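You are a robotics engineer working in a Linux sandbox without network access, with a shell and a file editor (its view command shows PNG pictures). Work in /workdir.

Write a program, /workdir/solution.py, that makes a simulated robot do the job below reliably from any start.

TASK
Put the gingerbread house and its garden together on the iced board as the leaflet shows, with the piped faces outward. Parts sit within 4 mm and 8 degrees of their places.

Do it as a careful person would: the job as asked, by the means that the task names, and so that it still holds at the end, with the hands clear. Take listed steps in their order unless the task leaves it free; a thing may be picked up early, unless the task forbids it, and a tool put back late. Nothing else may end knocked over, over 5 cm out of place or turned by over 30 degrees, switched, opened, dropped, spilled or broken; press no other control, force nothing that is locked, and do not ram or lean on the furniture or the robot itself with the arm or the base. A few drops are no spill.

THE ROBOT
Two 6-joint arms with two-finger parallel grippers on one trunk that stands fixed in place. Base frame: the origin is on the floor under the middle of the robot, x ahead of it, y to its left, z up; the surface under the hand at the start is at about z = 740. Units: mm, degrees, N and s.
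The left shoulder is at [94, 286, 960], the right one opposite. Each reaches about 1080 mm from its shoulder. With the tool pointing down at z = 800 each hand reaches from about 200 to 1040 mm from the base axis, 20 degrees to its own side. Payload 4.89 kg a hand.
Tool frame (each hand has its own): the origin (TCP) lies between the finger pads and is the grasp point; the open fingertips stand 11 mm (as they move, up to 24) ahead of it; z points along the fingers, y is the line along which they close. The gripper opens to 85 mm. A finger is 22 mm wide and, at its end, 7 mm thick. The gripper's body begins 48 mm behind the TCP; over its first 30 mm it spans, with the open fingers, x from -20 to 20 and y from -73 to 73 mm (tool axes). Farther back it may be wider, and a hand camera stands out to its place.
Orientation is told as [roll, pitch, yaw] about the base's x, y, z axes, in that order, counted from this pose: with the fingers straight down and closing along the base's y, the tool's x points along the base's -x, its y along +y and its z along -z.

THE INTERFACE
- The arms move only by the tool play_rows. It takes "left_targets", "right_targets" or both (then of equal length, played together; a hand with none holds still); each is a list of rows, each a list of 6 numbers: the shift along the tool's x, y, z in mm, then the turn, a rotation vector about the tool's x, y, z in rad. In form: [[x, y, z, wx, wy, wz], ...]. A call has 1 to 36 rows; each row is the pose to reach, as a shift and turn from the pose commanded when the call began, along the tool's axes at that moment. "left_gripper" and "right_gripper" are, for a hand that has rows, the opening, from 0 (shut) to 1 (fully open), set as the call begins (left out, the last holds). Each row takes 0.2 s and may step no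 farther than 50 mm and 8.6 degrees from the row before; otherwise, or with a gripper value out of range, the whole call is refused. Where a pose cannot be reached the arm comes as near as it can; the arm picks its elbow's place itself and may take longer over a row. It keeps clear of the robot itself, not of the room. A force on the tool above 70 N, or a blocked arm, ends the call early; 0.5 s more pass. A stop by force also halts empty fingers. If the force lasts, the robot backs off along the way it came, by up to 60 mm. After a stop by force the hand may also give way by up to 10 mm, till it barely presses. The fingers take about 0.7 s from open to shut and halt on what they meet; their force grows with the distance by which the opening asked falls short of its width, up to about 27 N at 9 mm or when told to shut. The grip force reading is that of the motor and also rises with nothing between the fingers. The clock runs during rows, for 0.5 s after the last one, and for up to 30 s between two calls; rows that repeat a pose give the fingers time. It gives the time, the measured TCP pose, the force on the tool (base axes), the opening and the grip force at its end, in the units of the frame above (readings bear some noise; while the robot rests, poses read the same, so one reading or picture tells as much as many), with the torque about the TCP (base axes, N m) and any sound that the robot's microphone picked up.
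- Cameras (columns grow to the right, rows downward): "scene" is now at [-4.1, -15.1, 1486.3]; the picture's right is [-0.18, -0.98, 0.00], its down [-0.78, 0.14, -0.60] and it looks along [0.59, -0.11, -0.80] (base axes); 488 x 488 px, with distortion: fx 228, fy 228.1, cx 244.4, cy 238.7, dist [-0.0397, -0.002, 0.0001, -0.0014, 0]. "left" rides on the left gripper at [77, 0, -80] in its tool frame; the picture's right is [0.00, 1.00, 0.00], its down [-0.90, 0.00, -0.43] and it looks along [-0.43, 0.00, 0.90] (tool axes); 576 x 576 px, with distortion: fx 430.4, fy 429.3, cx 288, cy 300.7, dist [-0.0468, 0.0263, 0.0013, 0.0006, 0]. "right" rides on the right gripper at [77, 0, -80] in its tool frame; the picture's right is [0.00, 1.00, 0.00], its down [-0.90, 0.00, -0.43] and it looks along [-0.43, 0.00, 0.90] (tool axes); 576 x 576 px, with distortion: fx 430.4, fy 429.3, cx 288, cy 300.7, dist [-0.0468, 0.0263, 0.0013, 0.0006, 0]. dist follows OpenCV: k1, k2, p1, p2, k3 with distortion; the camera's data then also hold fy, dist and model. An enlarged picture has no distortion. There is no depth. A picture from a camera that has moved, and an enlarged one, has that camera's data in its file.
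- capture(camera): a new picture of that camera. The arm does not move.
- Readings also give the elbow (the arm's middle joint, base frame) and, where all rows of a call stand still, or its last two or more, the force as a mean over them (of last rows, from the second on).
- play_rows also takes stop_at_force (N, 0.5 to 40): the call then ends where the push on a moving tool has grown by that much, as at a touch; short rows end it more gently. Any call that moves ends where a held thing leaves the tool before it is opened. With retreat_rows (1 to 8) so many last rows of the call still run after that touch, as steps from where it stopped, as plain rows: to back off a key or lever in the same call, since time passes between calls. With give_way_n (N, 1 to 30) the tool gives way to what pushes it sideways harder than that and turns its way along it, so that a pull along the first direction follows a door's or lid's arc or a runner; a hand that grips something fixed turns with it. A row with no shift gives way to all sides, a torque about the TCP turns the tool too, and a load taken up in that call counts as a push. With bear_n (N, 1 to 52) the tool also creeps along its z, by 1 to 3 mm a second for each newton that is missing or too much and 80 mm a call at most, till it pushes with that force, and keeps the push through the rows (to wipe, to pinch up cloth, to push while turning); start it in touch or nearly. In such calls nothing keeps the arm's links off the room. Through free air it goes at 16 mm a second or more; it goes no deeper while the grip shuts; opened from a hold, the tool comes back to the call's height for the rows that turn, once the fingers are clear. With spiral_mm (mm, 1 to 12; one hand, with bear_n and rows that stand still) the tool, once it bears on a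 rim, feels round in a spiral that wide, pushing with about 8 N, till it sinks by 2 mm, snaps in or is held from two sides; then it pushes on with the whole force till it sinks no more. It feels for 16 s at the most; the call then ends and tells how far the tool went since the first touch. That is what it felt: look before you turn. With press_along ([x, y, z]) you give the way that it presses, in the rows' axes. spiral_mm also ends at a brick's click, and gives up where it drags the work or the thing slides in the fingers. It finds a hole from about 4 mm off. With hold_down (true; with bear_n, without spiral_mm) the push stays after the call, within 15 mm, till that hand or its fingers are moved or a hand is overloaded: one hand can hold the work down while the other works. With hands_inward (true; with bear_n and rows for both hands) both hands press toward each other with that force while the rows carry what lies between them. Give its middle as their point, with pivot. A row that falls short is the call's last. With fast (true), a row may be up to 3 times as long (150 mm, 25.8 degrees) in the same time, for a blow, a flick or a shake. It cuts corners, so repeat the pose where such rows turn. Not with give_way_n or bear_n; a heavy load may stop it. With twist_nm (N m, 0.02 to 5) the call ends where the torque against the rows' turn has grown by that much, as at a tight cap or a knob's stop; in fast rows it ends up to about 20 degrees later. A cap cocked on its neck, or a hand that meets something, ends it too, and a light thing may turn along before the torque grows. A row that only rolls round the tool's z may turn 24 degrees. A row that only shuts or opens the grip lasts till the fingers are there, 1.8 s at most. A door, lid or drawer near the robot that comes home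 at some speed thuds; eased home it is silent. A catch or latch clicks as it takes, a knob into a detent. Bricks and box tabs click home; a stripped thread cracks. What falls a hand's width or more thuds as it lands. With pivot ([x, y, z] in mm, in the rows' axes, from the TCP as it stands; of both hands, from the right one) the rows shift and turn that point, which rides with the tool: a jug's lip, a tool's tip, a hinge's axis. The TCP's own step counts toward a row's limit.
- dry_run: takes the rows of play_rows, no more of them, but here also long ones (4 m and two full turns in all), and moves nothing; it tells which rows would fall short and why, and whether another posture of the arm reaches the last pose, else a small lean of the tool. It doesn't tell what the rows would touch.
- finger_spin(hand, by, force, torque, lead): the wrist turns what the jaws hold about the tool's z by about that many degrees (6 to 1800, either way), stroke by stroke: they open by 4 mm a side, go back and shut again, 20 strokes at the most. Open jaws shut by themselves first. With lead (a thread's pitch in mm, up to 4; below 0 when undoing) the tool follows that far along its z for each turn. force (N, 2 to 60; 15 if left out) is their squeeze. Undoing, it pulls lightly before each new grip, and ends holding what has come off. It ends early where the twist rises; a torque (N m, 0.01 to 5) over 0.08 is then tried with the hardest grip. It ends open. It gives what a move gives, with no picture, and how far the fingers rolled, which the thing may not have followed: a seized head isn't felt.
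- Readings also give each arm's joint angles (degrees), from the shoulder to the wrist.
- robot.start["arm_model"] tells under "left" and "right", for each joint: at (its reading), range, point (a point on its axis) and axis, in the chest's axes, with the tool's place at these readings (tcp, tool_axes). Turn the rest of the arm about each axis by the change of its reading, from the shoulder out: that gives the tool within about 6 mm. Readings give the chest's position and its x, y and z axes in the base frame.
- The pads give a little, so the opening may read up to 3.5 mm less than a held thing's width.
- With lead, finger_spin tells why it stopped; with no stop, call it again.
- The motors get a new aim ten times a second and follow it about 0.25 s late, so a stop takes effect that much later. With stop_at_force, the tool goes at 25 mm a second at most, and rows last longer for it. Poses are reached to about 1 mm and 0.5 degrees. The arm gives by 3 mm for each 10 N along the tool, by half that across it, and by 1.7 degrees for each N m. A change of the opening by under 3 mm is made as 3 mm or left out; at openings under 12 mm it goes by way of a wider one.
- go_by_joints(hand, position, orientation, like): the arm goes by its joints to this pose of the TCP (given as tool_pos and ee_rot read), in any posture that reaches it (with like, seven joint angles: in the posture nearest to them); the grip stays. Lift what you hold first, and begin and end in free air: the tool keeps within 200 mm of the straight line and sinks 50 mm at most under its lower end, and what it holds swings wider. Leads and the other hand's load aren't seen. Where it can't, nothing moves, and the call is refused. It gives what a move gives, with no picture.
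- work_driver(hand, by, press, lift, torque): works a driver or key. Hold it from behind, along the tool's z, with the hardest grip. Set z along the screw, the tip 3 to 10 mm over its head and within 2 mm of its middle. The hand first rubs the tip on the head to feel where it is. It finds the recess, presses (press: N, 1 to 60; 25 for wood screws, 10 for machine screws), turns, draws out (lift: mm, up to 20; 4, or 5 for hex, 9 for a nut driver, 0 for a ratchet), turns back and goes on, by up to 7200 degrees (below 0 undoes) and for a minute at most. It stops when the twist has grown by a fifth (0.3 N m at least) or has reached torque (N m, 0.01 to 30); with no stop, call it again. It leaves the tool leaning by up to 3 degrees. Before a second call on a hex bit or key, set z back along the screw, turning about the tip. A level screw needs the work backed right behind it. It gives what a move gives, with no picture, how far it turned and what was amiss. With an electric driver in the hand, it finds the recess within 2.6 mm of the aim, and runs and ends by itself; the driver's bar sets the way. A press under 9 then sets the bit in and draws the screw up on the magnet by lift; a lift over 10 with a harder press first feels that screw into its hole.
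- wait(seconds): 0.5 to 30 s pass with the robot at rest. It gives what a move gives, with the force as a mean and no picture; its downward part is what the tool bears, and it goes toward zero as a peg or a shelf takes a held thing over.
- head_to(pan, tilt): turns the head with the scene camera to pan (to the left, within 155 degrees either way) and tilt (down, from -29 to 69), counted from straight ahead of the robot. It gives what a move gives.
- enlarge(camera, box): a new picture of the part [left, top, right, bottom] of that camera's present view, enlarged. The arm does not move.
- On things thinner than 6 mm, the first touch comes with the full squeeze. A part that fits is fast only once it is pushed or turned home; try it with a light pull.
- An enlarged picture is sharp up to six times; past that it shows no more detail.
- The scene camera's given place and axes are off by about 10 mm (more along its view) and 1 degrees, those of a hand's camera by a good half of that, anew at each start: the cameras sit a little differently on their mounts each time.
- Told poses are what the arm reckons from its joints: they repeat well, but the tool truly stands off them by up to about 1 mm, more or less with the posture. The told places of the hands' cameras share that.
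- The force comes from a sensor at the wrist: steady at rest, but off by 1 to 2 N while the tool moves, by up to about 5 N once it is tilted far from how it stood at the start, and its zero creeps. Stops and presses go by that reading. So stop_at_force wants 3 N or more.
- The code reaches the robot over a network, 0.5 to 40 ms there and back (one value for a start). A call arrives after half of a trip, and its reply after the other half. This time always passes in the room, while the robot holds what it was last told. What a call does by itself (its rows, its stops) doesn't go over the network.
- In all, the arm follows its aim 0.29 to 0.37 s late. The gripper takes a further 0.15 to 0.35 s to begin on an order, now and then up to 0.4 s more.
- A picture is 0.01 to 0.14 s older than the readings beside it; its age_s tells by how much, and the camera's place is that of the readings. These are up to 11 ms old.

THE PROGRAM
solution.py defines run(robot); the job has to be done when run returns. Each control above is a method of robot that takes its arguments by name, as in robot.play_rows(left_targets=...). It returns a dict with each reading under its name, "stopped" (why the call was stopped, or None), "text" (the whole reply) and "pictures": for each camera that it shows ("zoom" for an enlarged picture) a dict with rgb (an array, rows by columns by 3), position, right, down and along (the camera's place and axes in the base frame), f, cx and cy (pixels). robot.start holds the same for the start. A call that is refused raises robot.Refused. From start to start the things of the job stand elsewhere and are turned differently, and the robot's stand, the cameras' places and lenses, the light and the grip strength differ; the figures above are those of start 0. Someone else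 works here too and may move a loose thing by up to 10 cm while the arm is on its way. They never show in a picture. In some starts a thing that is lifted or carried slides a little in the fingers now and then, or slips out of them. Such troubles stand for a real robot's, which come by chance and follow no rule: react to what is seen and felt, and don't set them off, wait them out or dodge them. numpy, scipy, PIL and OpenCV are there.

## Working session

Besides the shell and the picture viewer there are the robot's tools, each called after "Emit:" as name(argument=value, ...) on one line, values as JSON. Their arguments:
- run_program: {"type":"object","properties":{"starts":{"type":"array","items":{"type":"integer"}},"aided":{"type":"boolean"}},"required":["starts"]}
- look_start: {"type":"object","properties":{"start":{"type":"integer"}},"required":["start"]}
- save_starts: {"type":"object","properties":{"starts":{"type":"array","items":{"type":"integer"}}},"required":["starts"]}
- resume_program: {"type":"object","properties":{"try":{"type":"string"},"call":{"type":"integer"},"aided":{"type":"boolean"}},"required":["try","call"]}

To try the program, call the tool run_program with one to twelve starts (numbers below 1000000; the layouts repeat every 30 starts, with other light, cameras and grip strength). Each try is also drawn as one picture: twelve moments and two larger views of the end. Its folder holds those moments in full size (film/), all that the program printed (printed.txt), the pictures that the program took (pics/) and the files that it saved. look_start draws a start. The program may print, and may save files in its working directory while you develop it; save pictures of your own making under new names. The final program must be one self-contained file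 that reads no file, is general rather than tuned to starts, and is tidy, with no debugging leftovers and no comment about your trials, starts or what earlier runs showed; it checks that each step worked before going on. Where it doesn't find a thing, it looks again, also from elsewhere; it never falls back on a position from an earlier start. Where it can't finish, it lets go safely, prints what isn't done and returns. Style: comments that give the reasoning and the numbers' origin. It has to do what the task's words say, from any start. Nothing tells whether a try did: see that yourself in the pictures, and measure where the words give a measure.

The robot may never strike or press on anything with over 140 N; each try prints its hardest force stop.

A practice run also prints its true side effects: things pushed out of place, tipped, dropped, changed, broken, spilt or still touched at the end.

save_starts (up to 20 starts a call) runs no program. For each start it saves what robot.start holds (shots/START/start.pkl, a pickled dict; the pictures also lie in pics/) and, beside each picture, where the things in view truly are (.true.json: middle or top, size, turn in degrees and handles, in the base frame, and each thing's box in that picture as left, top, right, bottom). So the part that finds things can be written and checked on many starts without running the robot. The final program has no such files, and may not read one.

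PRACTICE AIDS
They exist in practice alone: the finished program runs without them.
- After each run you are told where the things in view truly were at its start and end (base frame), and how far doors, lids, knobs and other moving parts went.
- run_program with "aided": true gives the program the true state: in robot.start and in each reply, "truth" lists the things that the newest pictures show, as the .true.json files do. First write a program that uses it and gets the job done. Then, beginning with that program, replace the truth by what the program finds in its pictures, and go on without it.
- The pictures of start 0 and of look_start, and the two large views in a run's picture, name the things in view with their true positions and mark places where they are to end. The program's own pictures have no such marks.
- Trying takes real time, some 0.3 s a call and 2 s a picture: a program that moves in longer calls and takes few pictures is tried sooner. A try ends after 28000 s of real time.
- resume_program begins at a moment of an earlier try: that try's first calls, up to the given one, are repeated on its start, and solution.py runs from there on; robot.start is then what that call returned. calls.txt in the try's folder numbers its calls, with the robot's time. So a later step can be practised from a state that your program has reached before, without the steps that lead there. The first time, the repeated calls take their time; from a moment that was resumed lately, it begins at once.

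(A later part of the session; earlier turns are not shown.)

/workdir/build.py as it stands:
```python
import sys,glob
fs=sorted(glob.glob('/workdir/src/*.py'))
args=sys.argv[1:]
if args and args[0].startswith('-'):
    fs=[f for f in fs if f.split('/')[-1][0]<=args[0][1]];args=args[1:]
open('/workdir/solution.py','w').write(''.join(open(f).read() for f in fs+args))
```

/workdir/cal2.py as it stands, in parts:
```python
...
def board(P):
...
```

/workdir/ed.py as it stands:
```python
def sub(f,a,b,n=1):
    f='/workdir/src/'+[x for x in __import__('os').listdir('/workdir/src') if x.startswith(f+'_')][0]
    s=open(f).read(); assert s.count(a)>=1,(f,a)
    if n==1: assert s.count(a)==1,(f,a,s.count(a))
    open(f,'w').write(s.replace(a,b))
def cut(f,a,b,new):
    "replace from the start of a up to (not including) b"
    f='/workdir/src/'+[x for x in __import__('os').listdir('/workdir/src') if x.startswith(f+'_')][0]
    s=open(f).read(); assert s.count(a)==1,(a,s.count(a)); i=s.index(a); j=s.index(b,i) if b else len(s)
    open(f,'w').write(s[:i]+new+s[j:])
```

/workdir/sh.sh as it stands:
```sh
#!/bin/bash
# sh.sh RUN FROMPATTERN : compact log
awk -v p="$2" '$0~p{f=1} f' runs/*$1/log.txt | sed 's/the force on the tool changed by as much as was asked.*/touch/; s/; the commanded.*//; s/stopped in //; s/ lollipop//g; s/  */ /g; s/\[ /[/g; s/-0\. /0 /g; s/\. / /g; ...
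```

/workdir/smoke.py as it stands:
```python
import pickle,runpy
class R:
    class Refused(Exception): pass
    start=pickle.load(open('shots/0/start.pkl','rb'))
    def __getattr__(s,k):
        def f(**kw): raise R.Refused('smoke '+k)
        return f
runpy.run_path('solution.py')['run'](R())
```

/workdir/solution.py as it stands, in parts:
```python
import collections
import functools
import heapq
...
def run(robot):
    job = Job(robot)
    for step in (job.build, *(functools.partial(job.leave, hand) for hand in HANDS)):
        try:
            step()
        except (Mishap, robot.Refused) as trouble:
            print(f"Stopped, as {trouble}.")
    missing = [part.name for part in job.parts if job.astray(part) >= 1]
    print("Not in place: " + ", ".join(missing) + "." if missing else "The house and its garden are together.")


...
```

Emit:
run_program(starts=[200,201,202,203,204,205,206,207,208,209,210,211], aided=true)

```text
start 200: the program ran to its end; ended at 993 s after 594 calls; force stops 0; side effects: none; picture: runs/048_start200/film.png
truly, at the start (base frame, mm): iced cake board middle [785.0, -152.0, 755.0], turned 90.0 degrees; gingerbread wall middle [916.0, -476.0, 785.0], turned 84.0 degrees; door gable middle [796.0, -463.0, 812.0], turned 84.0 degrees; gingerbread roof middle [796.0, 114.0, 797.0], turned 90.0 degrees; gingerbread wall middle [856.0, -469.0, 785.0], turned 84.0 degrees; window gable middle [737.0, -457.0, 812.0], turned 84.0 degrees; gingerbread roof middle [736.0, 114.0, 797.0], turned 90.0 degrees; tall tree biscuit middle [856.0, 44.0, 794.0], turned 90.0 degrees; short tree biscuit middle [855.0, 184.0, 780.0], turned 90.0 degrees; yellow lollipop middle [775.0, 274.0, 748.0], turned 20.0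 degrees; candy stick middle [971.0, 115.0, 765.0], turned 90.0 degrees; scrap tray middle [480.0, -780.0, 751.0], turned -90.0 degrees; worn double gear middle [620.0, -780.0, 751.0], turned -90.0 degrees; new double gear middle [620.0, -870.0, 751.0], turned -90.0 degrees
truly, at the end (base frame, mm): iced cake board middle [785.0, -152.0, 755.0], turned 90.0 degrees; gingerbread wall middle [755.0, -112.0, 791.0], turned -179.0 degrees; door gable middle [795.0, -152.0, 818.0], turned 91.0 degrees; gingerbread roof middle [756.0, -116.0, 850.0], turned -179.0 degrees; gingerbread wall middle [756.0, -192.0, 791.0], turned 1.0 degrees; window gable middle [715.0, -153.0, 818.0], turned -89.0 degrees; gingerbread roof middle [756.0, -189.0, 850.0], turned 1.0 degrees; tall tree biscuit middle [836.0, -250.0, 800.0], turned 90.0 degrees; short tree biscuit middle [834.0, -54.0, 786.0], turned 90.0 degrees; gingerbread fence middle [867.0, -151.0, 774.0], turned 91.0 degrees; red lollipop middle [864.0, -202.0, 786.0], turned 173.0 degrees; yellow lollipop middle [865.0, -98.0, 786.0], turned 9.0 degrees; candy stick middle [757.0, -153.0, 887.0], turned -179.0 degrees
The house and its garden are together.

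start 201: the program ran to its end; ended at 1118 s after 668 calls; force stops 0; side effects: none; picture: runs/048_start201/film.png
truly, at the start (base frame, mm): iced cake board middle [815.0, -54.0, 755.0], turned 89.0 degrees; gingerbread wall middle [931.0, -326.0, 785.0], turned 85.0 degrees; door gable middle [811.0, -315.0, 812.0], turned 85.0 degrees; gingerbread roof middle [760.0, 215.0, 797.0], turned 90.0 degrees; gingerbread wall middle [871.0, -320.0, 785.0], turned 85.0 degrees; window gable middle [752.0, -309.0, 812.0], turned 85.0 degrees; gingerbread roof middle [700.0, 215.0, 797.0], turned 90.0 degrees; tall tree biscuit middle [820.0, 145.0, 794.0], turned 90.0 degrees; short tree biscuit middle [820.0, 285.0, 780.0], turned 90.0 degrees; gingerbread fence middle [820.0, 215.0, 768.0], turned 90.0 degrees; red lollipop middle [840.0, 345.0, 748.0], turned 136.0 degrees; yellow lollipop middle [1012.0, 297.0, 746.0], turned -107.0 degrees; candy stick middle [935.0, 215.0, 765.0], turned 90.0 degrees; leaflet middle [516.0, 19.0, 873.0], turned 96.0 degrees; biscuit rack middle [841.0, -317.0, 751.0], turned 85.0 degrees; biscuit rack middle [820.0, 215.0, 752.0], turned 90.0 degrees
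truly, at the end (base frame, mm): iced cake board middle [815.0, -54.0, 755.0], turned 89.0 degrees; gingerbread wall middle [786.0, -14.0, 791.0], turned 179.0 degrees; door gable middle [825.0, -55.0, 818.0], turned 89.0 degrees; gingerbread roof middle [786.0, -18.0, 850.0], turned 179.0 degrees; gingerbread wall middle [784.0, -94.0, 791.0], turned -1.0 degrees; window gable middle [745.0, -53.0, 818.0], turned -91.0 degrees; gingerbread roof middle [785.0, -91.0, 850.0], turned -1.0 degrees; tall tree biscuit middle [863.0, -153.0, 800.0], turned 89.0 degrees; short tree biscuit middle [868.0, 43.0, 786.0], turned 89.0 degrees; gingerbread fence middle [897.0, -55.0, 774.0], turned 89.0 degrees; red lollipop middle [894.0, -109.0, 786.0], turned -151.0 degrees; yellow lollipop middle [896.0, -3.0, 786.0], turned -97.0 degrees; candy stick middle [785.0, -54.0, 887.0], turned 179.0 degrees
Trying again, as the red lollipop has slid in the fingers.
The house and its garden are together.

start 202: the program ran to its end; ended at 920 s after 594 calls; force stops 0; side effects: none; picture: runs/048_start202/film.png
truly, at the start (base frame, mm): iced cake board middle [811.0, -244.0, 755.0], turned -90.0 degrees; gingerbread wall middle [905.0, -502.0, 785.0], turned 90.0 degrees; door gable middle [785.0, -503.0, 812.0], turned 90.0 degrees; gingerbread roof middle [764.0, 81.0, 797.0], turned 101.0 degrees; gingerbread wall middle [845.0, -502.0, 785.0], turned 90.0 degrees; window gable middle [725.0, -503.0, 812.0], turned 90.0 degrees; gingerbread roof middle [705.0, 70.0, 797.0], turned 101.0 degrees; tall tree biscuit middle [836.0, 23.0, 794.0], turned 101.0 degrees; short tree biscuit middle [810.0, 161.0, 780.0], turned 101.0 degrees; gingerbread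 fence middle [823.0, 92.0, 768.0], turned 101.0 degrees; red lollipop middle [1022.0, 124.0, 742.0], turned -81.0 degrees; yellow lollipop middle [665.0, 60.0, 748.0], turned 24.0 degrees; candy stick middle [936.0, 113.0, 765.0], turned 101.0 degrees; leaflet middle [519.0, -202.0, 873.0], turned 89.0 degrees; biscuit rack middle [823.0, 92.0, 752.0], turned 101.0 degrees
truly, at the end (base frame, mm): iced cake board middle [811.0, -244.0, 755.0], turned -90.0 degrees; gingerbread wall middle [840.0, -284.0, 791.0], turned 0.0 degrees; door gable middle [801.0, -244.0, 818.0], turned -90.0 degrees; gingerbread roof middle [840.0, -280.0, 850.0], turned 0.0 degrees; gingerbread wall middle [840.0, -204.0, 791.0], turned -180.0 degrees; window gable middle [881.0, -243.0, 818.0], turned 90.0 degrees; gingerbread roof middle [841.0, -207.0, 850.0], turned -180.0 degrees; tall tree biscuit middle [760.0, -146.0, 800.0], turned -90.0 degrees; short tree biscuit middle [761.0, -342.0, 786.0], turned -90.0 degrees; gingerbread fence middle [728.0, -244.0, 774.0], turned -90.0 degrees; red lollipop middle [730.0, -191.0, 786.0], turned 52.0 degrees; yellow lollipop middle [733.0, -298.0, 786.0], turned 174.0 degrees; candy stick middle [840.0, -244.0, 887.0], turned -180.0 degrees
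The house and its garden are together.

start 203: the program ran to its end; ended at 885 s after 555 calls; force stops 0; side effects: none; picture: runs/048_start203/film.png
truly, at the start (base frame, mm): iced cake board middle [785.0, -213.0, 755.0], turned 78.0 degrees; gingerbread wall middle [930.0, -501.0, 785.0], turned 99.0 degrees; door gable middle [811.0, -520.0, 812.0], turned 99.0 degrees; gingerbread roof middle [756.0, 81.0, 797.0], turned 89.0 degrees; gingerbread wall middle [871.0, -510.0, 785.0], turned 99.0 degrees; window gable middle [752.0, -530.0, 812.0], turned 99.0 degrees; gingerbread roof middle [696.0, 82.0, 797.0], turned 89.0 degrees; tall tree biscuit middle [815.0, 10.0, 794.0], turned 89.0 degrees; short tree biscuit middle [817.0, 150.0, 780.0], turned 89.0 degrees; red lollipop middle [629.0, 60.0, 748.0], turned -92.0 degrees; candy stick middle [931.0, 78.0, 765.0], turned 89.0 degrees; leaflet middle [537.0, -233.0, 873.0], turned 92.0 degrees; biscuit rack middle [816.0, 80.0, 752.0], turned 89.0 degrees; biscuit rack middle [841.0, -515.0, 751.0], turned 99.0 degrees
truly, at the end (base frame, mm): iced cake board middle [785.0, -213.0, 755.0], turned 78.0 degrees; gingerbread wall middle [763.0, -169.0, 791.0], turned 168.0 degrees; door gable middle [794.0, -216.0, 818.0], turned 79.0 degrees; gingerbread roof middle [762.0, -172.0, 850.0], turned 169.0 degrees; gingerbread wall middle [747.0, -247.0, 791.0], turned -12.0 degrees; window gable middle [716.0, -200.0, 818.0], turned -101.0 degrees; gingerbread roof middle [747.0, -244.0, 850.0], turned -11.0 degrees; tall tree biscuit middle [814.0, -320.0, 800.0], turned 78.0 degrees; short tree biscuit middle [853.0, -127.0, 786.0], turned 78.0 degrees; gingerbread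 fence middle [865.0, -230.0, 774.0], turned 79.0 degrees; red lollipop middle [853.0, -282.0, 786.0], turned -172.0 degrees; yellow lollipop middle [877.0, -178.0, 786.0], turned -173.0 degrees; candy stick middle [755.0, -208.0, 887.0], turned 169.0 degrees
The house and its garden are together.

start 204: the program ran to its end; ended at 1007 s after 595 calls; force stops 0; side effects: none; picture: runs/048_start204/film.png
truly, at the start (base frame, mm): iced cake board middle [794.0, -142.0, 755.0], turned 91.0 degrees; gingerbread wall middle [856.0, -389.0, 785.0], turned 92.0 degrees; door gable middle [736.0, -393.0, 812.0], turned 92.0 degrees; gingerbread roof middle [777.0, 149.0, 797.0], turned 89.0 degrees; gingerbread wall middle [796.0, -391.0, 785.0], turned 92.0 degrees; window gable middle [676.0, -395.0, 812.0], turned 92.0 degrees; gingerbread roof middle [717.0, 151.0, 797.0], turned 89.0 degrees; tall tree biscuit middle [835.0, 78.0, 794.0], turned 89.0 degrees; short tree biscuit middle [838.0, 218.0, 780.0], turned 89.0 degrees; gingerbread fence middle [837.0, 148.0, 768.0], turned 89.0 degrees; red lollipop middle [772.0, 39.0, 748.0], turned -75.0 degrees; yellow lollipop middle [655.0, -19.0, 748.0], turned -5.0 degrees; candy stick middle [952.0, 146.0, 765.0], turned 89.0 degrees; leaflet middle [521.0, -208.0, 873.0], turned 90.0 degrees; biscuit rack middle [766.0, -392.0, 751.0], turned 92.0 degrees; biscuit rack middle [837.0, 148.0, 752.0], turned 89.0 degrees
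truly, at the end (base frame, mm): iced cake board middle [794.0, -142.0, 755.0], turned 91.0 degrees; gingerbread wall middle [764.0, -103.0, 791.0], turned -179.0 degrees; door gable middle [804.0, -142.0, 818.0], turned 91.0 degrees; gingerbread roof middle [765.0, -107.0, 850.0], turned -179.0 degrees; gingerbread wall middle [766.0, -183.0, 791.0], turned 1.0 degrees; window gable middle [725.0, -144.0, 818.0], turned -89.0 degrees; gingerbread roof middle [765.0, -179.0, 849.0], turned 1.0 degrees; tall tree biscuit middle [847.0, -239.0, 800.0], turned 91.0 degrees; short tree biscuit middle [841.0, -44.0, 786.0], turned 91.0 degrees; gingerbread fence middle [877.0, -140.0, 774.0], turned 91.0 degrees; red lollipop middle [878.0, -192.0, 786.0], turned -113.0 degrees; yellow lollipop middle [874.0, -87.0, 786.0], turned 7.0 degrees; candy stick middle [764.0, -143.0, 887.0], turned -179.0 degrees
The house and its garden are together.

start 205: the program ran to its end; ended at 1058 s after 682 calls; force stops 0; side effects: none; picture: runs/048_start205/film.png
truly, at the start (base frame, mm): iced cake board middle [792.0, -185.0, 755.0], turned -95.0 degrees; gingerbread wall middle [970.0, -443.0, 785.0], turned 95.0 degrees; door gable middle [851.0, -454.0, 812.0], turned 95.0 degrees; gingerbread roof middle [787.0, 146.0, 797.0], turned 82.0 degrees; gingerbread wall middle [911.0, -449.0, 785.0], turned 95.0 degrees; window gable middle [791.0, -459.0, 812.0], turned 95.0 degrees; gingerbread roof middle [728.0, 154.0, 797.0], turned 82.0 degrees; tall tree biscuit middle [838.0, 69.0, 794.0], turned 82.0 degrees; short tree biscuit middle [856.0, 208.0, 780.0], turned 82.0 degrees; gingerbread fence middle [847.0, 138.0, 768.0], turned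 82.0 degrees; red lollipop middle [926.0, 246.0, 748.0], turned 106.0 degrees; yellow lollipop middle [660.0, 180.0, 748.0], turned -146.0 degrees; candy stick middle [961.0, 123.0, 765.0], turned 82.0 degrees; leaflet middle [504.0, -99.0, 873.0], turned 106.0 degrees; biscuit rack middle [847.0, 138.0, 752.0], turned 82.0 degrees; biscuit rack middle [881.0, -451.0, 751.0], turned 95.0 degrees
truly, at the end (base frame, mm): iced cake board middle [792.0, -185.0, 755.0], turned -95.0 degrees; gingerbread wall middle [819.0, -227.0, 791.0], turned -6.0 degrees; door gable middle [783.0, -183.0, 818.0], turned -95.0 degrees; gingerbread roof middle [820.0, -223.0, 850.0], turned -5.0 degrees; gingerbread wall middle [826.0, -147.0, 791.0], turned 174.0 degrees; window gable middle [863.0, -190.0, 818.0], turned 85.0 degrees; gingerbread roof middle [826.0, -151.0, 850.0], turned 175.0 degrees; tall tree biscuit middle [752.0, -82.0, 800.0], turned -96.0 degrees; short tree biscuit middle [734.0, -277.0, 786.0], turned -96.0 degrees; gingerbread fence middle [711.0, -176.0, 774.0], turned -94.0 degrees; red lollipop middle [718.0, -124.0, 786.0], turned 56.0 degrees; yellow lollipop middle [708.0, -230.0, 786.0], turned 21.0 degrees; candy stick middle [821.0, -187.0, 887.0], turned 175.0 degrees
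Trying again, as the arm stopped: stopped in row 6 (left hand): the held thing left the tool; the commanded pose is now the measured one.
The house and its garden are together.

start 206: the program ran to its end; ended at 953 s after 592 calls; force stops 0; side effects: none; picture: runs/048_start206/film.png
truly, at the start (base frame, mm): iced cake board middle [751.0, -173.0, 755.0], turned 77.0 degrees; gingerbread wall middle [847.0, -524.0, 785.0], turned 53.0 degrees; door gable middle [752.0, -451.0, 812.0], turned 53.0 degrees; gingerbread roof middle [729.0, 116.0, 797.0], turned 95.0 degrees; gingerbread wall middle [800.0, -488.0, 785.0], turned 53.0 degrees; window gable middle [704.0, -415.0, 812.0], turned 53.0 degrees; gingerbread roof middle [669.0, 111.0, 797.0], turned 95.0 degrees; tall tree biscuit middle [795.0, 52.0, 794.0], turned 95.0 degrees; short tree biscuit middle [782.0, 191.0, 780.0], turned 95.0 degrees; gingerbread fence middle [789.0, 122.0, 768.0], turned 95.0 degrees; red lollipop middle [931.0, 39.0, 754.0], turned 36.0 degrees; yellow lollipop middle [677.0, 20.0, 757.0], turned 85.0 degrees; candy stick middle [903.0, 132.0, 765.0], turned 95.0 degrees; leaflet middle [479.0, -275.0, 873.0], turned 93.0 degrees; biscuit rack middle [789.0, 122.0, 752.0], turned 95.0 degrees
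truly, at the end (base frame, mm): iced cake board middle [751.0, -173.0, 755.0], turned 77.0 degrees; gingerbread wall middle [731.0, -128.0, 791.0], turned 167.0 degrees; door gable middle [760.0, -177.0, 818.0], turned 77.0 degrees; gingerbread roof middle [730.0, -132.0, 850.0], turned 167.0 degrees; gingerbread wall middle [713.0, -206.0, 791.0], turned -13.0 degrees; window gable middle [683.0, -159.0, 818.0], turned -103.0 degrees; gingerbread roof middle [714.0, -203.0, 850.0], turned -13.0 degrees; tall tree biscuit middle [777.0, -280.0, 800.0], turned 77.0 degrees; short tree biscuit middle [822.0, -88.0, 786.0], turned 77.0 degrees; gingerbread fence middle [831.0, -192.0, 774.0], turned 77.0 degrees; red lollipop middle [817.0, -243.0, 786.0], turned -141.0 degrees; yellow lollipop middle [839.0, -141.0, 786.0], turned -173.0 degrees; candy stick middle [723.0, -168.0, 887.0], turned 167.0 degrees
The house and its garden are together.

start 207: the program ran to its end; ended at 1107 s after 670 calls; force stops 0; side effects: none; picture: runs/048_start207/film.png
truly, at the start (base frame, mm): iced cake board middle [845.0, -64.0, 755.0], turned 26.0 degrees; gingerbread wall middle [898.0, -310.0, 785.0], turned 100.0 degrees; door gable middle [780.0, -330.0, 812.0], turned 100.0 degrees; gingerbread roof middle [738.0, 212.0, 797.0], turned 92.0 degrees; gingerbread wall middle [839.0, -320.0, 785.0], turned 100.0 degrees; window gable middle [720.0, -340.0, 812.0], turned 100.0 degrees; gingerbread roof middle [678.0, 210.0, 797.0], turned 92.0 degrees; tall tree biscuit middle [800.0, 144.0, 794.0], turned 92.0 degrees; short tree biscuit middle [795.0, 284.0, 780.0], turned 92.0 degrees; gingerbread fence middle [797.0, 214.0, 768.0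], turned 92.0 degrees; red lollipop middle [719.0, 117.0, 754.0], turned -14.0 degrees; yellow lollipop middle [864.0, 355.0, 748.0], turned -180.0 degrees; candy stick middle [912.0, 217.0, 765.0], turned 92.0 degrees; leaflet middle [522.0, -29.0, 873.0], turned 94.0 degrees; biscuit rack middle [809.0, -325.0, 751.0], turned 100.0 degrees; biscuit rack middle [797.0, 214.0, 752.0], turned 92.0 degrees
truly, at the end (base frame, mm): iced cake board middle [845.0, -64.0, 755.0], turned 26.0 degrees; gingerbread wall middle [868.0, -19.0, 791.0], turned 116.0 degrees; door gable middle [850.0, -72.0, 818.0], turned 26.0 degrees; gingerbread roof middle [865.0, -20.0, 850.0], turned 116.0 degrees; gingerbread wall middle [796.0, -54.0, 791.0], turned -64.0 degrees; window gable middle [815.0, 0.0, 818.0], turned -154.0 degrees; gingerbread roof middle [800.0, -52.0, 850.0], turned -64.0 degrees; tall tree biscuit middle [777.0, -151.0, 800.0], turned 25.0 degrees; short tree biscuit middle [955.0, -66.0, 786.0], turned 25.0 degrees; gingerbread fence middle [880.0, -136.0, 774.0], turned 25.0 degrees; red lollipop middle [831.0, -159.0, 786.0], turned 174.0 degrees; yellow lollipop middle [929.0, -114.0, 786.0], turned -7.0 degrees; candy stick middle [832.0, -35.0, 887.0], turned 116.0 degrees
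The house and its garden are together.

start 208: the program ran to its end; ended at 972 s after 618 calls; force stops 0; side effects: none; picture: runs/048_start208/film.png
truly, at the start (base frame, mm): iced cake board middle [827.0, -270.0, 755.0], turned 86.0 degrees; gingerbread wall middle [906.0, -533.0, 785.0], turned 106.0 degrees; door gable middle [791.0, -567.0, 812.0], turned 106.0 degrees; gingerbread roof middle [727.0, 54.0, 797.0], turned 88.0 degrees; gingerbread wall middle [849.0, -550.0, 785.0], turned 106.0 degrees; window gable middle [734.0, -584.0, 812.0], turned 106.0 degrees; gingerbread roof middle [667.0, 56.0, 797.0], turned 88.0 degrees; tall tree biscuit middle [784.0, -18.0, 794.0], turned 88.0 degrees; short tree biscuit middle [789.0, 122.0, 780.0], turned 88.0 degrees; gingerbread fence middle [786.0, 52.0, 768.0], turned 88.0 degrees; red lollipop middle [991.0, -227.0, 748.0], turned 40.0 degrees; yellow lollipop middle [846.0, 176.0, 748.0], turned -93.0 degrees; candy stick middle [901.0, 48.0, 765.0], turned 88.0 degrees; leaflet middle [507.0, -278.0, 873.0], turned 91.0 degrees; biscuit rack middle [786.0, 52.0, 752.0], turned 88.0 degrees; biscuit rack middle [820.0, -559.0, 751.0], turned 106.0 degrees
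truly, at the end (base frame, mm): iced cake board middle [827.0, -270.0, 755.0], turned 86.0 degrees; gingerbread wall middle [800.0, -228.0, 791.0], turned 175.0 degrees; door gable middle [836.0, -270.0, 818.0], turned 85.0 degrees; gingerbread roof middle [801.0, -231.0, 850.0], turned 176.0 degrees; gingerbread wall middle [794.0, -307.0, 791.0], turned -5.0 degrees; window gable middle [756.0, -264.0, 818.0], turned -95.0 degrees; gingerbread roof middle [794.0, -303.0, 850.0], turned -4.0 degrees; tall tree biscuit middle [870.0, -372.0, 800.0], turned 85.0 degrees; short tree biscuit middle [884.0, -176.0, 786.0], turned 86.0 degrees; gingerbread fence middle [909.0, -275.0, 774.0], turned 86.0 degrees; red lollipop middle [903.0, -329.0, 786.0], turned 155.0 degrees; yellow lollipop middle [909.0, -223.0, 786.0], turned -153.0 degrees; candy stick middle [798.0, -267.0, 887.0], turned -4.0 degrees
The house and its garden are together.

start 209: the program ran to its end; ended at 1158 s after 678 calls; force stops 0; side effects: none; picture: runs/048_start209/film.png
truly, at the start (base frame, mm): iced cake board middle [790.0, -90.0, 755.0], turned 87.0 degrees; gingerbread wall middle [934.0, -379.0, 785.0], turned 74.0 degrees; door gable middle [819.0, -347.0, 812.0], turned 74.0 degrees; gingerbread roof middle [749.0, 266.0, 797.0], turned 83.0 degrees; gingerbread wall middle [876.0, -363.0, 785.0], turned 74.0 degrees; window gable middle [761.0, -331.0, 812.0], turned 74.0 degrees; gingerbread roof middle [690.0, 274.0, 797.0], turned 83.0 degrees; tall tree biscuit middle [800.0, 189.0, 794.0], turned 83.0 degrees; short tree biscuit middle [818.0, 328.0, 780.0], turned 83.0 degrees; gingerbread fence middle [809.0, 258.0, 768.0], turned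 83.0 degrees; red lollipop middle [732.0, 164.0, 753.0], turned -25.0 degrees; yellow lollipop middle [628.0, 210.0, 748.0], turned -1.0 degrees; candy stick middle [923.0, 244.0, 765.0], turned 83.0 degrees; leaflet middle [505.0, -149.0, 873.0], turned 99.0 degrees; biscuit rack middle [809.0, 258.0, 752.0], turned 83.0 degrees
truly, at the end (base frame, mm): iced cake board middle [789.0, -90.0, 755.0], turned 87.0 degrees; gingerbread wall middle [762.0, -49.0, 791.0], turned 177.0 degrees; door gable middle [799.0, -92.0, 819.0], turned 87.0 degrees; gingerbread roof middle [762.0, -53.0, 849.0], turned 177.0 degrees; gingerbread wall middle [757.0, -129.0, 791.0], turned -3.0 degrees; window gable middle [719.0, -87.0, 818.0], turned -93.0 degrees; gingerbread roof middle [759.0, -126.0, 849.0], turned -3.0 degrees; tall tree biscuit middle [835.0, -191.0, 800.0], turned 87.0 degrees; short tree biscuit middle [845.0, 4.0, 786.0], turned 87.0 degrees; gingerbread fence middle [871.0, -95.0, 774.0], turned 86.0 degrees; red lollipop middle [867.0, -145.0, 786.0], turned 123.0 degrees; yellow lollipop middle [871.0, -39.0, 786.0], turned -9.0 degrees; candy stick middle [760.0, -89.0, 887.0], turned 177.0 degrees
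Trying again, as the fence has slid in the fingers.
The house and its garden are together.

start 210: the program ran to its end; ended at 919 s after 565 calls; force stops 0; side effects: none; picture: runs/048_start210/film.png
truly, at the start (base frame, mm): iced cake board middle [709.0, -69.0, 755.0], turned 101.0 degrees; gingerbread wall middle [814.0, -331.0, 785.0], turned 114.0 degrees; door gable middle [704.0, -379.0, 812.0], turned 114.0 degrees; gingerbread roof middle [659.0, 254.0, 797.0], turned 91.0 degrees; gingerbread wall middle [759.0, -355.0, 785.0], turned 114.0 degrees; window gable middle [649.0, -403.0, 812.0], turned 114.0 degrees; gingerbread roof middle [599.0, 253.0, 797.0], turned 91.0 degrees; tall tree biscuit middle [721.0, 185.0, 794.0], turned 91.0 degrees; short tree biscuit middle [718.0, 325.0, 780.0], turned 91.0 degrees; gingerbread fence middle [719.0, 255.0, 768.0], turned 91.0 degrees; red lollipop middle [533.0, 270.0, 748.0], turned 9.0 degrees; candy stick middle [834.0, 257.0, 765.0], turned 91.0 degrees; leaflet middle [393.0, -126.0, 873.0], turned 94.0 degrees; biscuit rack middle [719.0, 255.0, 752.0], turned 91.0 degrees
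truly, at the end (base frame, mm): iced cake board middle [709.0, -70.0, 755.0], turned 101.0 degrees; gingerbread wall middle [673.0, -36.0, 791.0], turned -169.0 degrees; door gable middle [720.0, -68.0, 818.0], turned 101.0 degrees; gingerbread roof middle [673.0, -40.0, 850.0], turned -169.0 degrees; gingerbread wall middle [688.0, -115.0, 791.0], turned 11.0 degrees; window gable middle [641.0, -83.0, 818.0], turned -79.0 degrees; gingerbread roof middle [687.0, -111.0, 849.0], turned 11.0 degrees; tall tree biscuit middle [778.0, -157.0, 800.0], turned 101.0 degrees; short tree biscuit middle [739.0, 35.0, 786.0], turned 101.0 degrees; gingerbread fence middle [789.0, -55.0, 774.0], turned 102.0 degrees; red lollipop middle [798.0, -106.0, 786.0], turned -24.0 degrees; yellow lollipop middle [778.0, -5.0, 786.0], turned -38.0 degrees; candy stick middle [680.0, -76.0, 887.0], turned -169.0 degrees
The house and its garden are together.

start 211: the program ran to its end; ended at 829 s after 535 calls; force stops 0; side effects: none; picture: runs/048_start211/film.png
truly, at the start (base frame, mm): iced cake board middle [815.0, -231.0, 755.0], turned 78.0 degrees; gingerbread wall middle [859.0, -512.0, 785.0], turned 80.0 degrees; door gable middle [741.0, -491.0, 812.0], turned 80.0 degrees; gingerbread roof middle [677.0, 94.0, 797.0], turned 89.0 degrees; gingerbread wall middle [800.0, -501.0, 785.0], turned 80.0 degrees; window gable middle [682.0, -480.0, 812.0], turned 80.0 degrees; gingerbread roof middle [617.0, 95.0, 797.0], turned 89.0 degrees; tall tree biscuit middle [736.0, 23.0, 794.0], turned 89.0 degrees; short tree biscuit middle [738.0, 163.0, 780.0], turned 89.0 degrees; gingerbread fence middle [737.0, 93.0, 768.0], turned 89.0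 degrees; red lollipop middle [646.0, -10.0, 754.0], turned -129.0 degrees; yellow lollipop middle [798.0, -61.0, 748.0], turned 178.0 degrees; candy stick middle [852.0, 91.0, 765.0], turned 89.0 degrees; leaflet middle [454.0, -248.0, 873.0], turned 85.0 degrees; biscuit rack middle [737.0, 93.0, 752.0], turned 89.0 degrees
truly, at the end (base frame, mm): iced cake board middle [815.0, -231.0, 755.0], turned 78.0 degrees; gingerbread wall middle [793.0, -185.0, 791.0], turned 169.0 degrees; door gable middle [824.0, -233.0, 818.0], turned 78.0 degrees; gingerbread roof middle [792.0, -190.0, 849.0], turned 169.0 degrees; gingerbread wall middle [777.0, -264.0, 791.0], turned -11.0 degrees; window gable middle [745.0, -217.0, 818.0], turned -101.0 degrees; gingerbread roof middle [777.0, -260.0, 849.0], turned -11.0 degrees; tall tree biscuit middle [845.0, -336.0, 800.0], turned 79.0 degrees; short tree biscuit middle [883.0, -145.0, 786.0], turned 78.0 degrees; gingerbread fence middle [895.0, -247.0, 774.0], turned 79.0 degrees; red lollipop middle [883.0, -299.0, 786.0], turned 106.0 degrees; yellow lollipop middle [904.0, -194.0, 786.0], turned -176.0 degrees; candy stick middle [786.0, -225.0, 887.0], turned 169.0 degrees
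The house and its garden are together.
```

```bash
cd /workdir && cat tt.py | head -40; ls -d runs/048* | wc -l; export OMP_NUM_THREADS=1; python3 tt.py runs/048_start* 2>&1 | tail -30; grep -h -c MISHAP runs/048_start*/log.txt | tr '\n' ' '; grep MISHAP runs/048_start*/log.txt | cut -c1-170
```

```text
# tt.py runs: true final offsets (board frame) from the last truths logged in an aided run
from dev import *
NAME={'right wall':'gingerbread wall','left wall':'gingerbread wall','right roof':'gingerbread roof','left roof':'gingerbread roof','tall tree':'tall tree biscuit','short tree':'short tree biscuit','fence':'gingerbread fence'}
P=make_parts(None,None)
for r in sys.argv[1:]:
    fs=sorted(glob.glob(rundir(r)+'/s[0-9]*.pkl'))[-24:];T=[]
    for f in fs: T=(pickle.load(open(f,'rb'))['truth'] or [])+T
    b=[t for t in T if t['name'][:4]=='iced'][0]
    S,B,_,_=getfit(r,len(glob.glob(rundir(r)+'/f[0-9]*.pkl')));yaw=bearing(B['board'].pose[:3,0])
    bp=shift(*b['centre'][:2],740)@turn(Z,yaw);out=[]
    for p in P:
        mid=apply(p.place,p.middle);c=[apply(inv(bp),t['centre'])-mid for t in T if t['name']==NAME.get(p.name,p.name)]
        c=[v for v in c if np.linalg.norm(v)<25]
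        out.append('%3.0f%3.0f%3.0f'%tuple(c[0]) if c else '    -    ')
    print('%4s'%r.split('start')[1],*out,sep='|')
12
Traceback (most recent call last):
  File "/workdir/tt.py", line 6, in <module>
    fs=sorted(glob.glob(rundir(r)+'/s[0-9]*.pkl'))[-24:];T=[]
                        ~~~~~~^^^
  File "/workdir/dev.py", line 39, in rundir
    def rundir(r): return sorted(glob.glob('/workdir/runs/*'+str(r)))[-1]
                          ~~~~~~~~~~~~~~~~~~~~~~~~~~~~~~~~~~~~~~~~~~~^^^^
IndexError: list index out of range
0 1 0 0 0 1 0 0 0 1 0 0 runs/048_start201/log.txt:MISHAP call 550 the red lollipop has slid in the fingers
runs/048_start205/log.txt:MISHAP call 354 the arm stopped: stopped in row 6 (left hand): the held thing left the tool; the commanded pose is now the measured one
runs/048_start209/log.txt:MISHAP call 470 the fence has slid in the fingers
```

```bash
cd /workdir && export OMP_NUM_THREADS=1; python3 tt.py $(cd runs; ls -d 048_start*) 2>&1 | tail -14; ./sh.sh 048_start205 "call 3[3-4][0-9]" 160 | head -34
```

```text
 200|  0 -0  0|  0 -1  0| -0  0 -0| -0  0 -0| -0 -1  1| -0 -1  1| -1 -2  1| -0 -0  0| -0  0  0|  0 -0  0|  2  1 -0|  0 -0 -0
 201| -1 -0  0| -1  0  0| -1 -0 -0| -1  0 -0| -1 -0  1| -1 -1  1| -1 -0  1|  0 -0  0|  0 -1  0|  1  0  0| -0 -0 -0| -0  0 -0
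 202|  0 -1  0|  0 -1  0| -0  0 -0| -0  0 -0| -0 -1  1| -0  0  1|  0 -1  1| -0 -0  0| -0 -1  0| -1 -1  0| -1 -1 -0|  0  2 -0
 203| -1  0  0| -1  1  0| -1  1 -0| -1  0 -0| -1  1  1| -1  1  1| -1  0  1| -1  0  0| -0  0  0| -1  0  0| -1 -0 -0| -1 -3 -0
 204| -0 -1 -0| -0 -1 -0| -0  0 -0| -0 -1 -0| -1 -2  1|  0 -0 -0| -0  0  1| -0 -1 -0| -1  1 -0|  0 -1 -0|  1 -3 -0|  0 -1 -0
 205| -0  0  0| -1  1  0| -1  1 -0| -1  1 -0| -1  1  1| -0  1  1| -0 -1  1| -1  1  0| -1 -0  0| -2  1  0| -2  1 -0| -1  0 -0
 206| -1 -0  0| -1 -0  0| -2  0 -0| -1 -1 -0| -1 -0  1| -1 -1  1| -1 -2  1| -1  1  0|  1 -0  0| -1 -0  0| -1  0 -0| -2  1 -0
 207|  0  1  0|  0  0  0|  1  1 -0|  1  1 -0|  0  1  1|  1  0  1|  1  2  1| -1  1  0|  0  1  0|  0  2  0| -1  0 -0|  1 -1 -0
 208| -0  0  0|  1  0  0|  1  1 -0|  1  1 -0|  0 -1  1|  1  0  1|  1 -1  1| -1 -0  0| -0  0  0|  1 -0  0| -0 -0 -0| -0  2 -0
 209| -0 -1  0| -1 -0  0| -1 -0  1| -1  0 -0| -1 -1 -0| -1 -2 -0| -1 -1  1| -0 -1  0| -1 -1  0| -1 -0  0|  2 -1 -0|  2  1 -0
 210|  0 -1  0| -0 -1  0| -0 -1 -0|  0 -1 -0| -0 -0  1|  1 -1 -0| -0 -0  1| -0 -1  0| -1  1  0| -0  1  0|  1 -1 -0| -2  0 -0
 211|  1  1  0|  0  1  0| -0  1 -0| -0  1 -0| -1  1 -0|  1  2 -0|  0 -0  1|  1 -0  0| -0  0  0|  0  0  0| -0  0 -0|  1  0 -0
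check call 338 candy stick 
 f48 s126 candy stick [-1.2 -0.3 0.4 0 0 -0.4] 0.95;
 => off [-1.2 -0.3 0.4 0 0 -0.4] 0.33
plan call 338 tall tree 
 cost 1.1 moves 1
take call 338 tall tree ('left', 'last', 'tilt 15/15')
 f49 s129 tall tree [-0.4 -0.1 -0.1 -0.1 0 -0.8] 0.92; garden rack [0.2 0.1 -0.3 0 0 0 ] 0.90;
 jaws 5.0 -> 6.9, 4.3 N
put call 353 tall tree ('left', 'last', 'tilt 15/15') tall tree
 STOP call 354 row 6 (left hand): the held thing left the tool
MISHAP call 354 the arm stopped: row 6 (left hand): the held thing left the tool
search call 357 tall tree 
find call 370 tall tree 
 f54 s132 tall tree [0.6 -0.1 0 0.4 -0.7 -2.4] 0.93;
 f55 s132 tall tree [-1.3 -2.5 5.4 -4.2 2 -0.1] 0.32;
face call 378 tall tree 
 found [832.7 -13.7 742.1] y [0 0 1] z [-0.51 -0.86 0 ] ('tall tree biscuit', array([0.7, 0.3, -0.9]), 90, -31.0)
 red [943.2 251.7 750.7] -39.9; yellow [649.3 194.5 750.4] 28.4;
plan call 381 tall tree 
 cost inf moves 0
take call 383 tall tree ('left', 'RESCUE w36 slant 90', 'tilt 0/-1')
 f56 s142 tall tree [-0.5 -0.1 0.5 0 0.1 -0.7] 0.93; board [0.7 0.2 0.3 0 0 0.1] 0.74; garden rack [0.4 -0.5 0.3 0 0 0.1] 0.88;
 jaws 33.1 -> 35.6, 3.9 N
hand_over call 397 tall tree
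 f57 s145 tall tree [-0.3 0.3 0.6 0.1 0 -0.1] 0.85;
 f58 s145 tall tree [-0.3 -0.5 0.3 -0.1 0 0.1] 0.88;
 f59 s145 tall tree [0 0.7 0.2 0.2 0 -0.1] 0.86;
 f60 s148 tall tree [0 -1.3 -0.2 0 0.1 -0.1] 0.88;
 f61 s148 tall tree [0 -0.2 -0.1 0.4 0 0.3] 0.68;
 f62 s148 tall tree [0 -1 -0.1 -0.4 0 -0.1] 0.90;
 f63 s151 tall tree [0.1 -0.1 0 0 0 0 ] 0.89;
 f64 s151 tall tree [0.2 0.7 -0.1 0.4 -0.1 0.7] 0.74;
 f65 s151 tall tree [0.1 -0.7 0 -0.3 0 -0.1] 0.92;
 jaws 5.0 -> 6.9, 17.4 N
```

View /workdir/runs/048_start205/film.png

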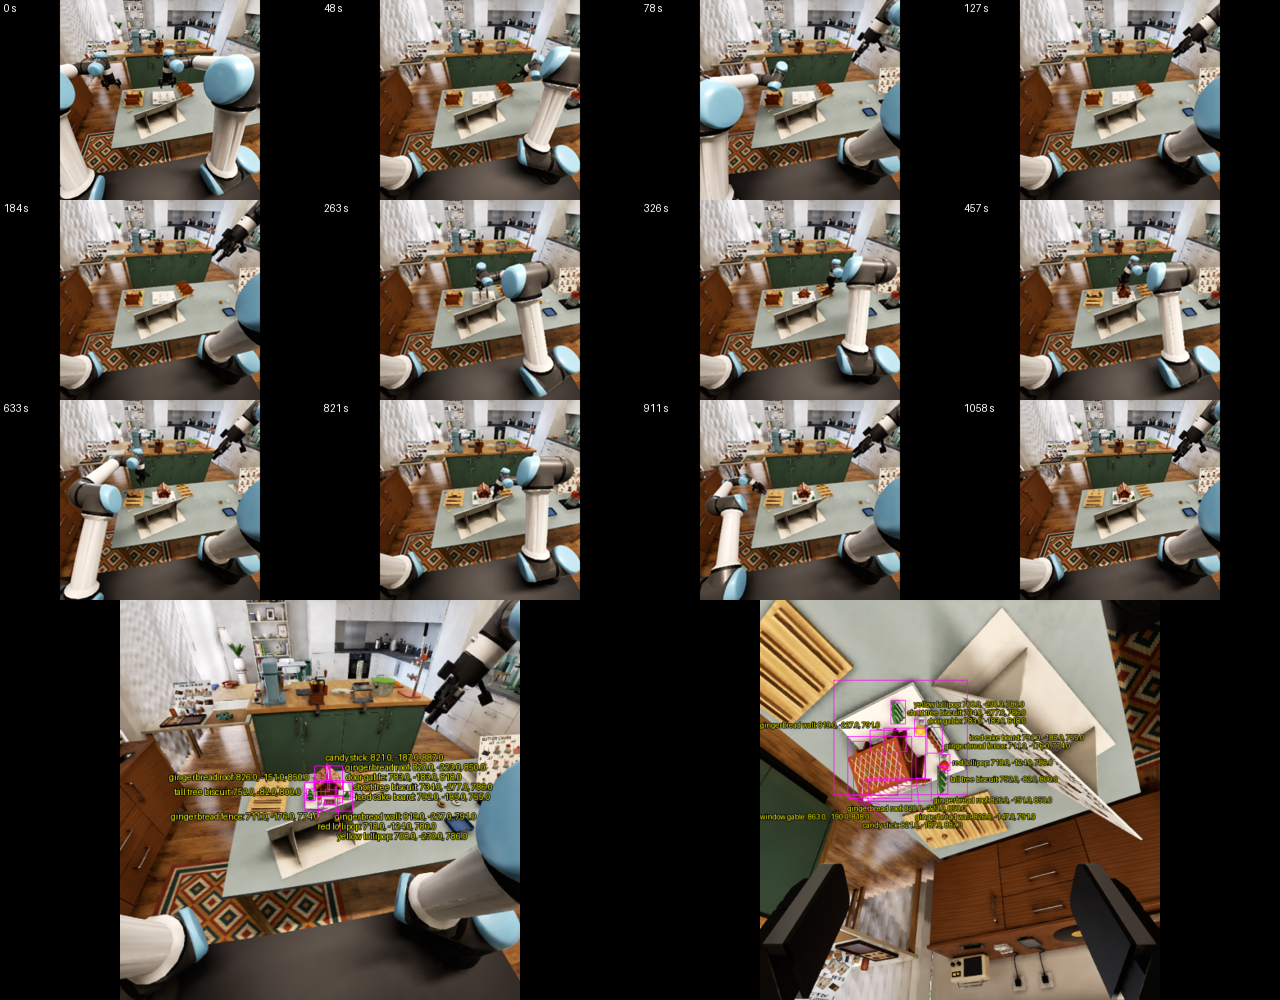

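```bash
cd /workdir && cp -r src src_v10 && cat > /tmp/e.py <<'EOF'
import sys; sys.path.insert(0,'/workdir')
from ed import *
sub('a','''import collections
''','''"""Put the gingerbread house and its garden together on the iced board.

The board, the racks, the leaflet and the parts are found by laying models of them on the cameras' pictures.
Each part is then taken in the leaflet's order, measured in the fingers together with its seat, set in by sight
and touch, and measured again once it is let go. A part that slips out is searched for and picked up again.
"""

import collections
''')
sub('i','''        except (Mishap, robot.Refused) as trouble:
''','''        except Exception as trouble:  # whatever stops the work, the hands still have to let go and get clear
''')
EOF
python3 /tmp/e.py && python3 build.py && python3 smoke.py | cut -c1-80; python3 unused.py | grep -v "name _"; awk 'length>120{print FNR}' solution.py; grep -n -i -E "open\(|pickle|truth|trial|start [0-9]|run [0-9]|earlier|debug|todo" solution.py; grep -n "print(" solution.py; wc solution.py; md5sum solution.py
```

```text
Stopped, as smoke play_rows.
Stopped, as smoke play_rows.
Stopped, as smoke play_rows.
Not in place: right wall, left wall, door gable, window gable, right roof, left 
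unused local likely_poses score
unused local likely_poses score
unused def run
2075:            print(f"Trying again, as {mishap}.")
2148:            print(f"Stopped, as {trouble}.")
2150:    print("Not in place: " + ", ".join(missing) + "." if missing else "The house and its garden are together.")
  2150  15049 113865 solution.py
c769516cb42cbc023fd379abf15a04b0  solution.py
```

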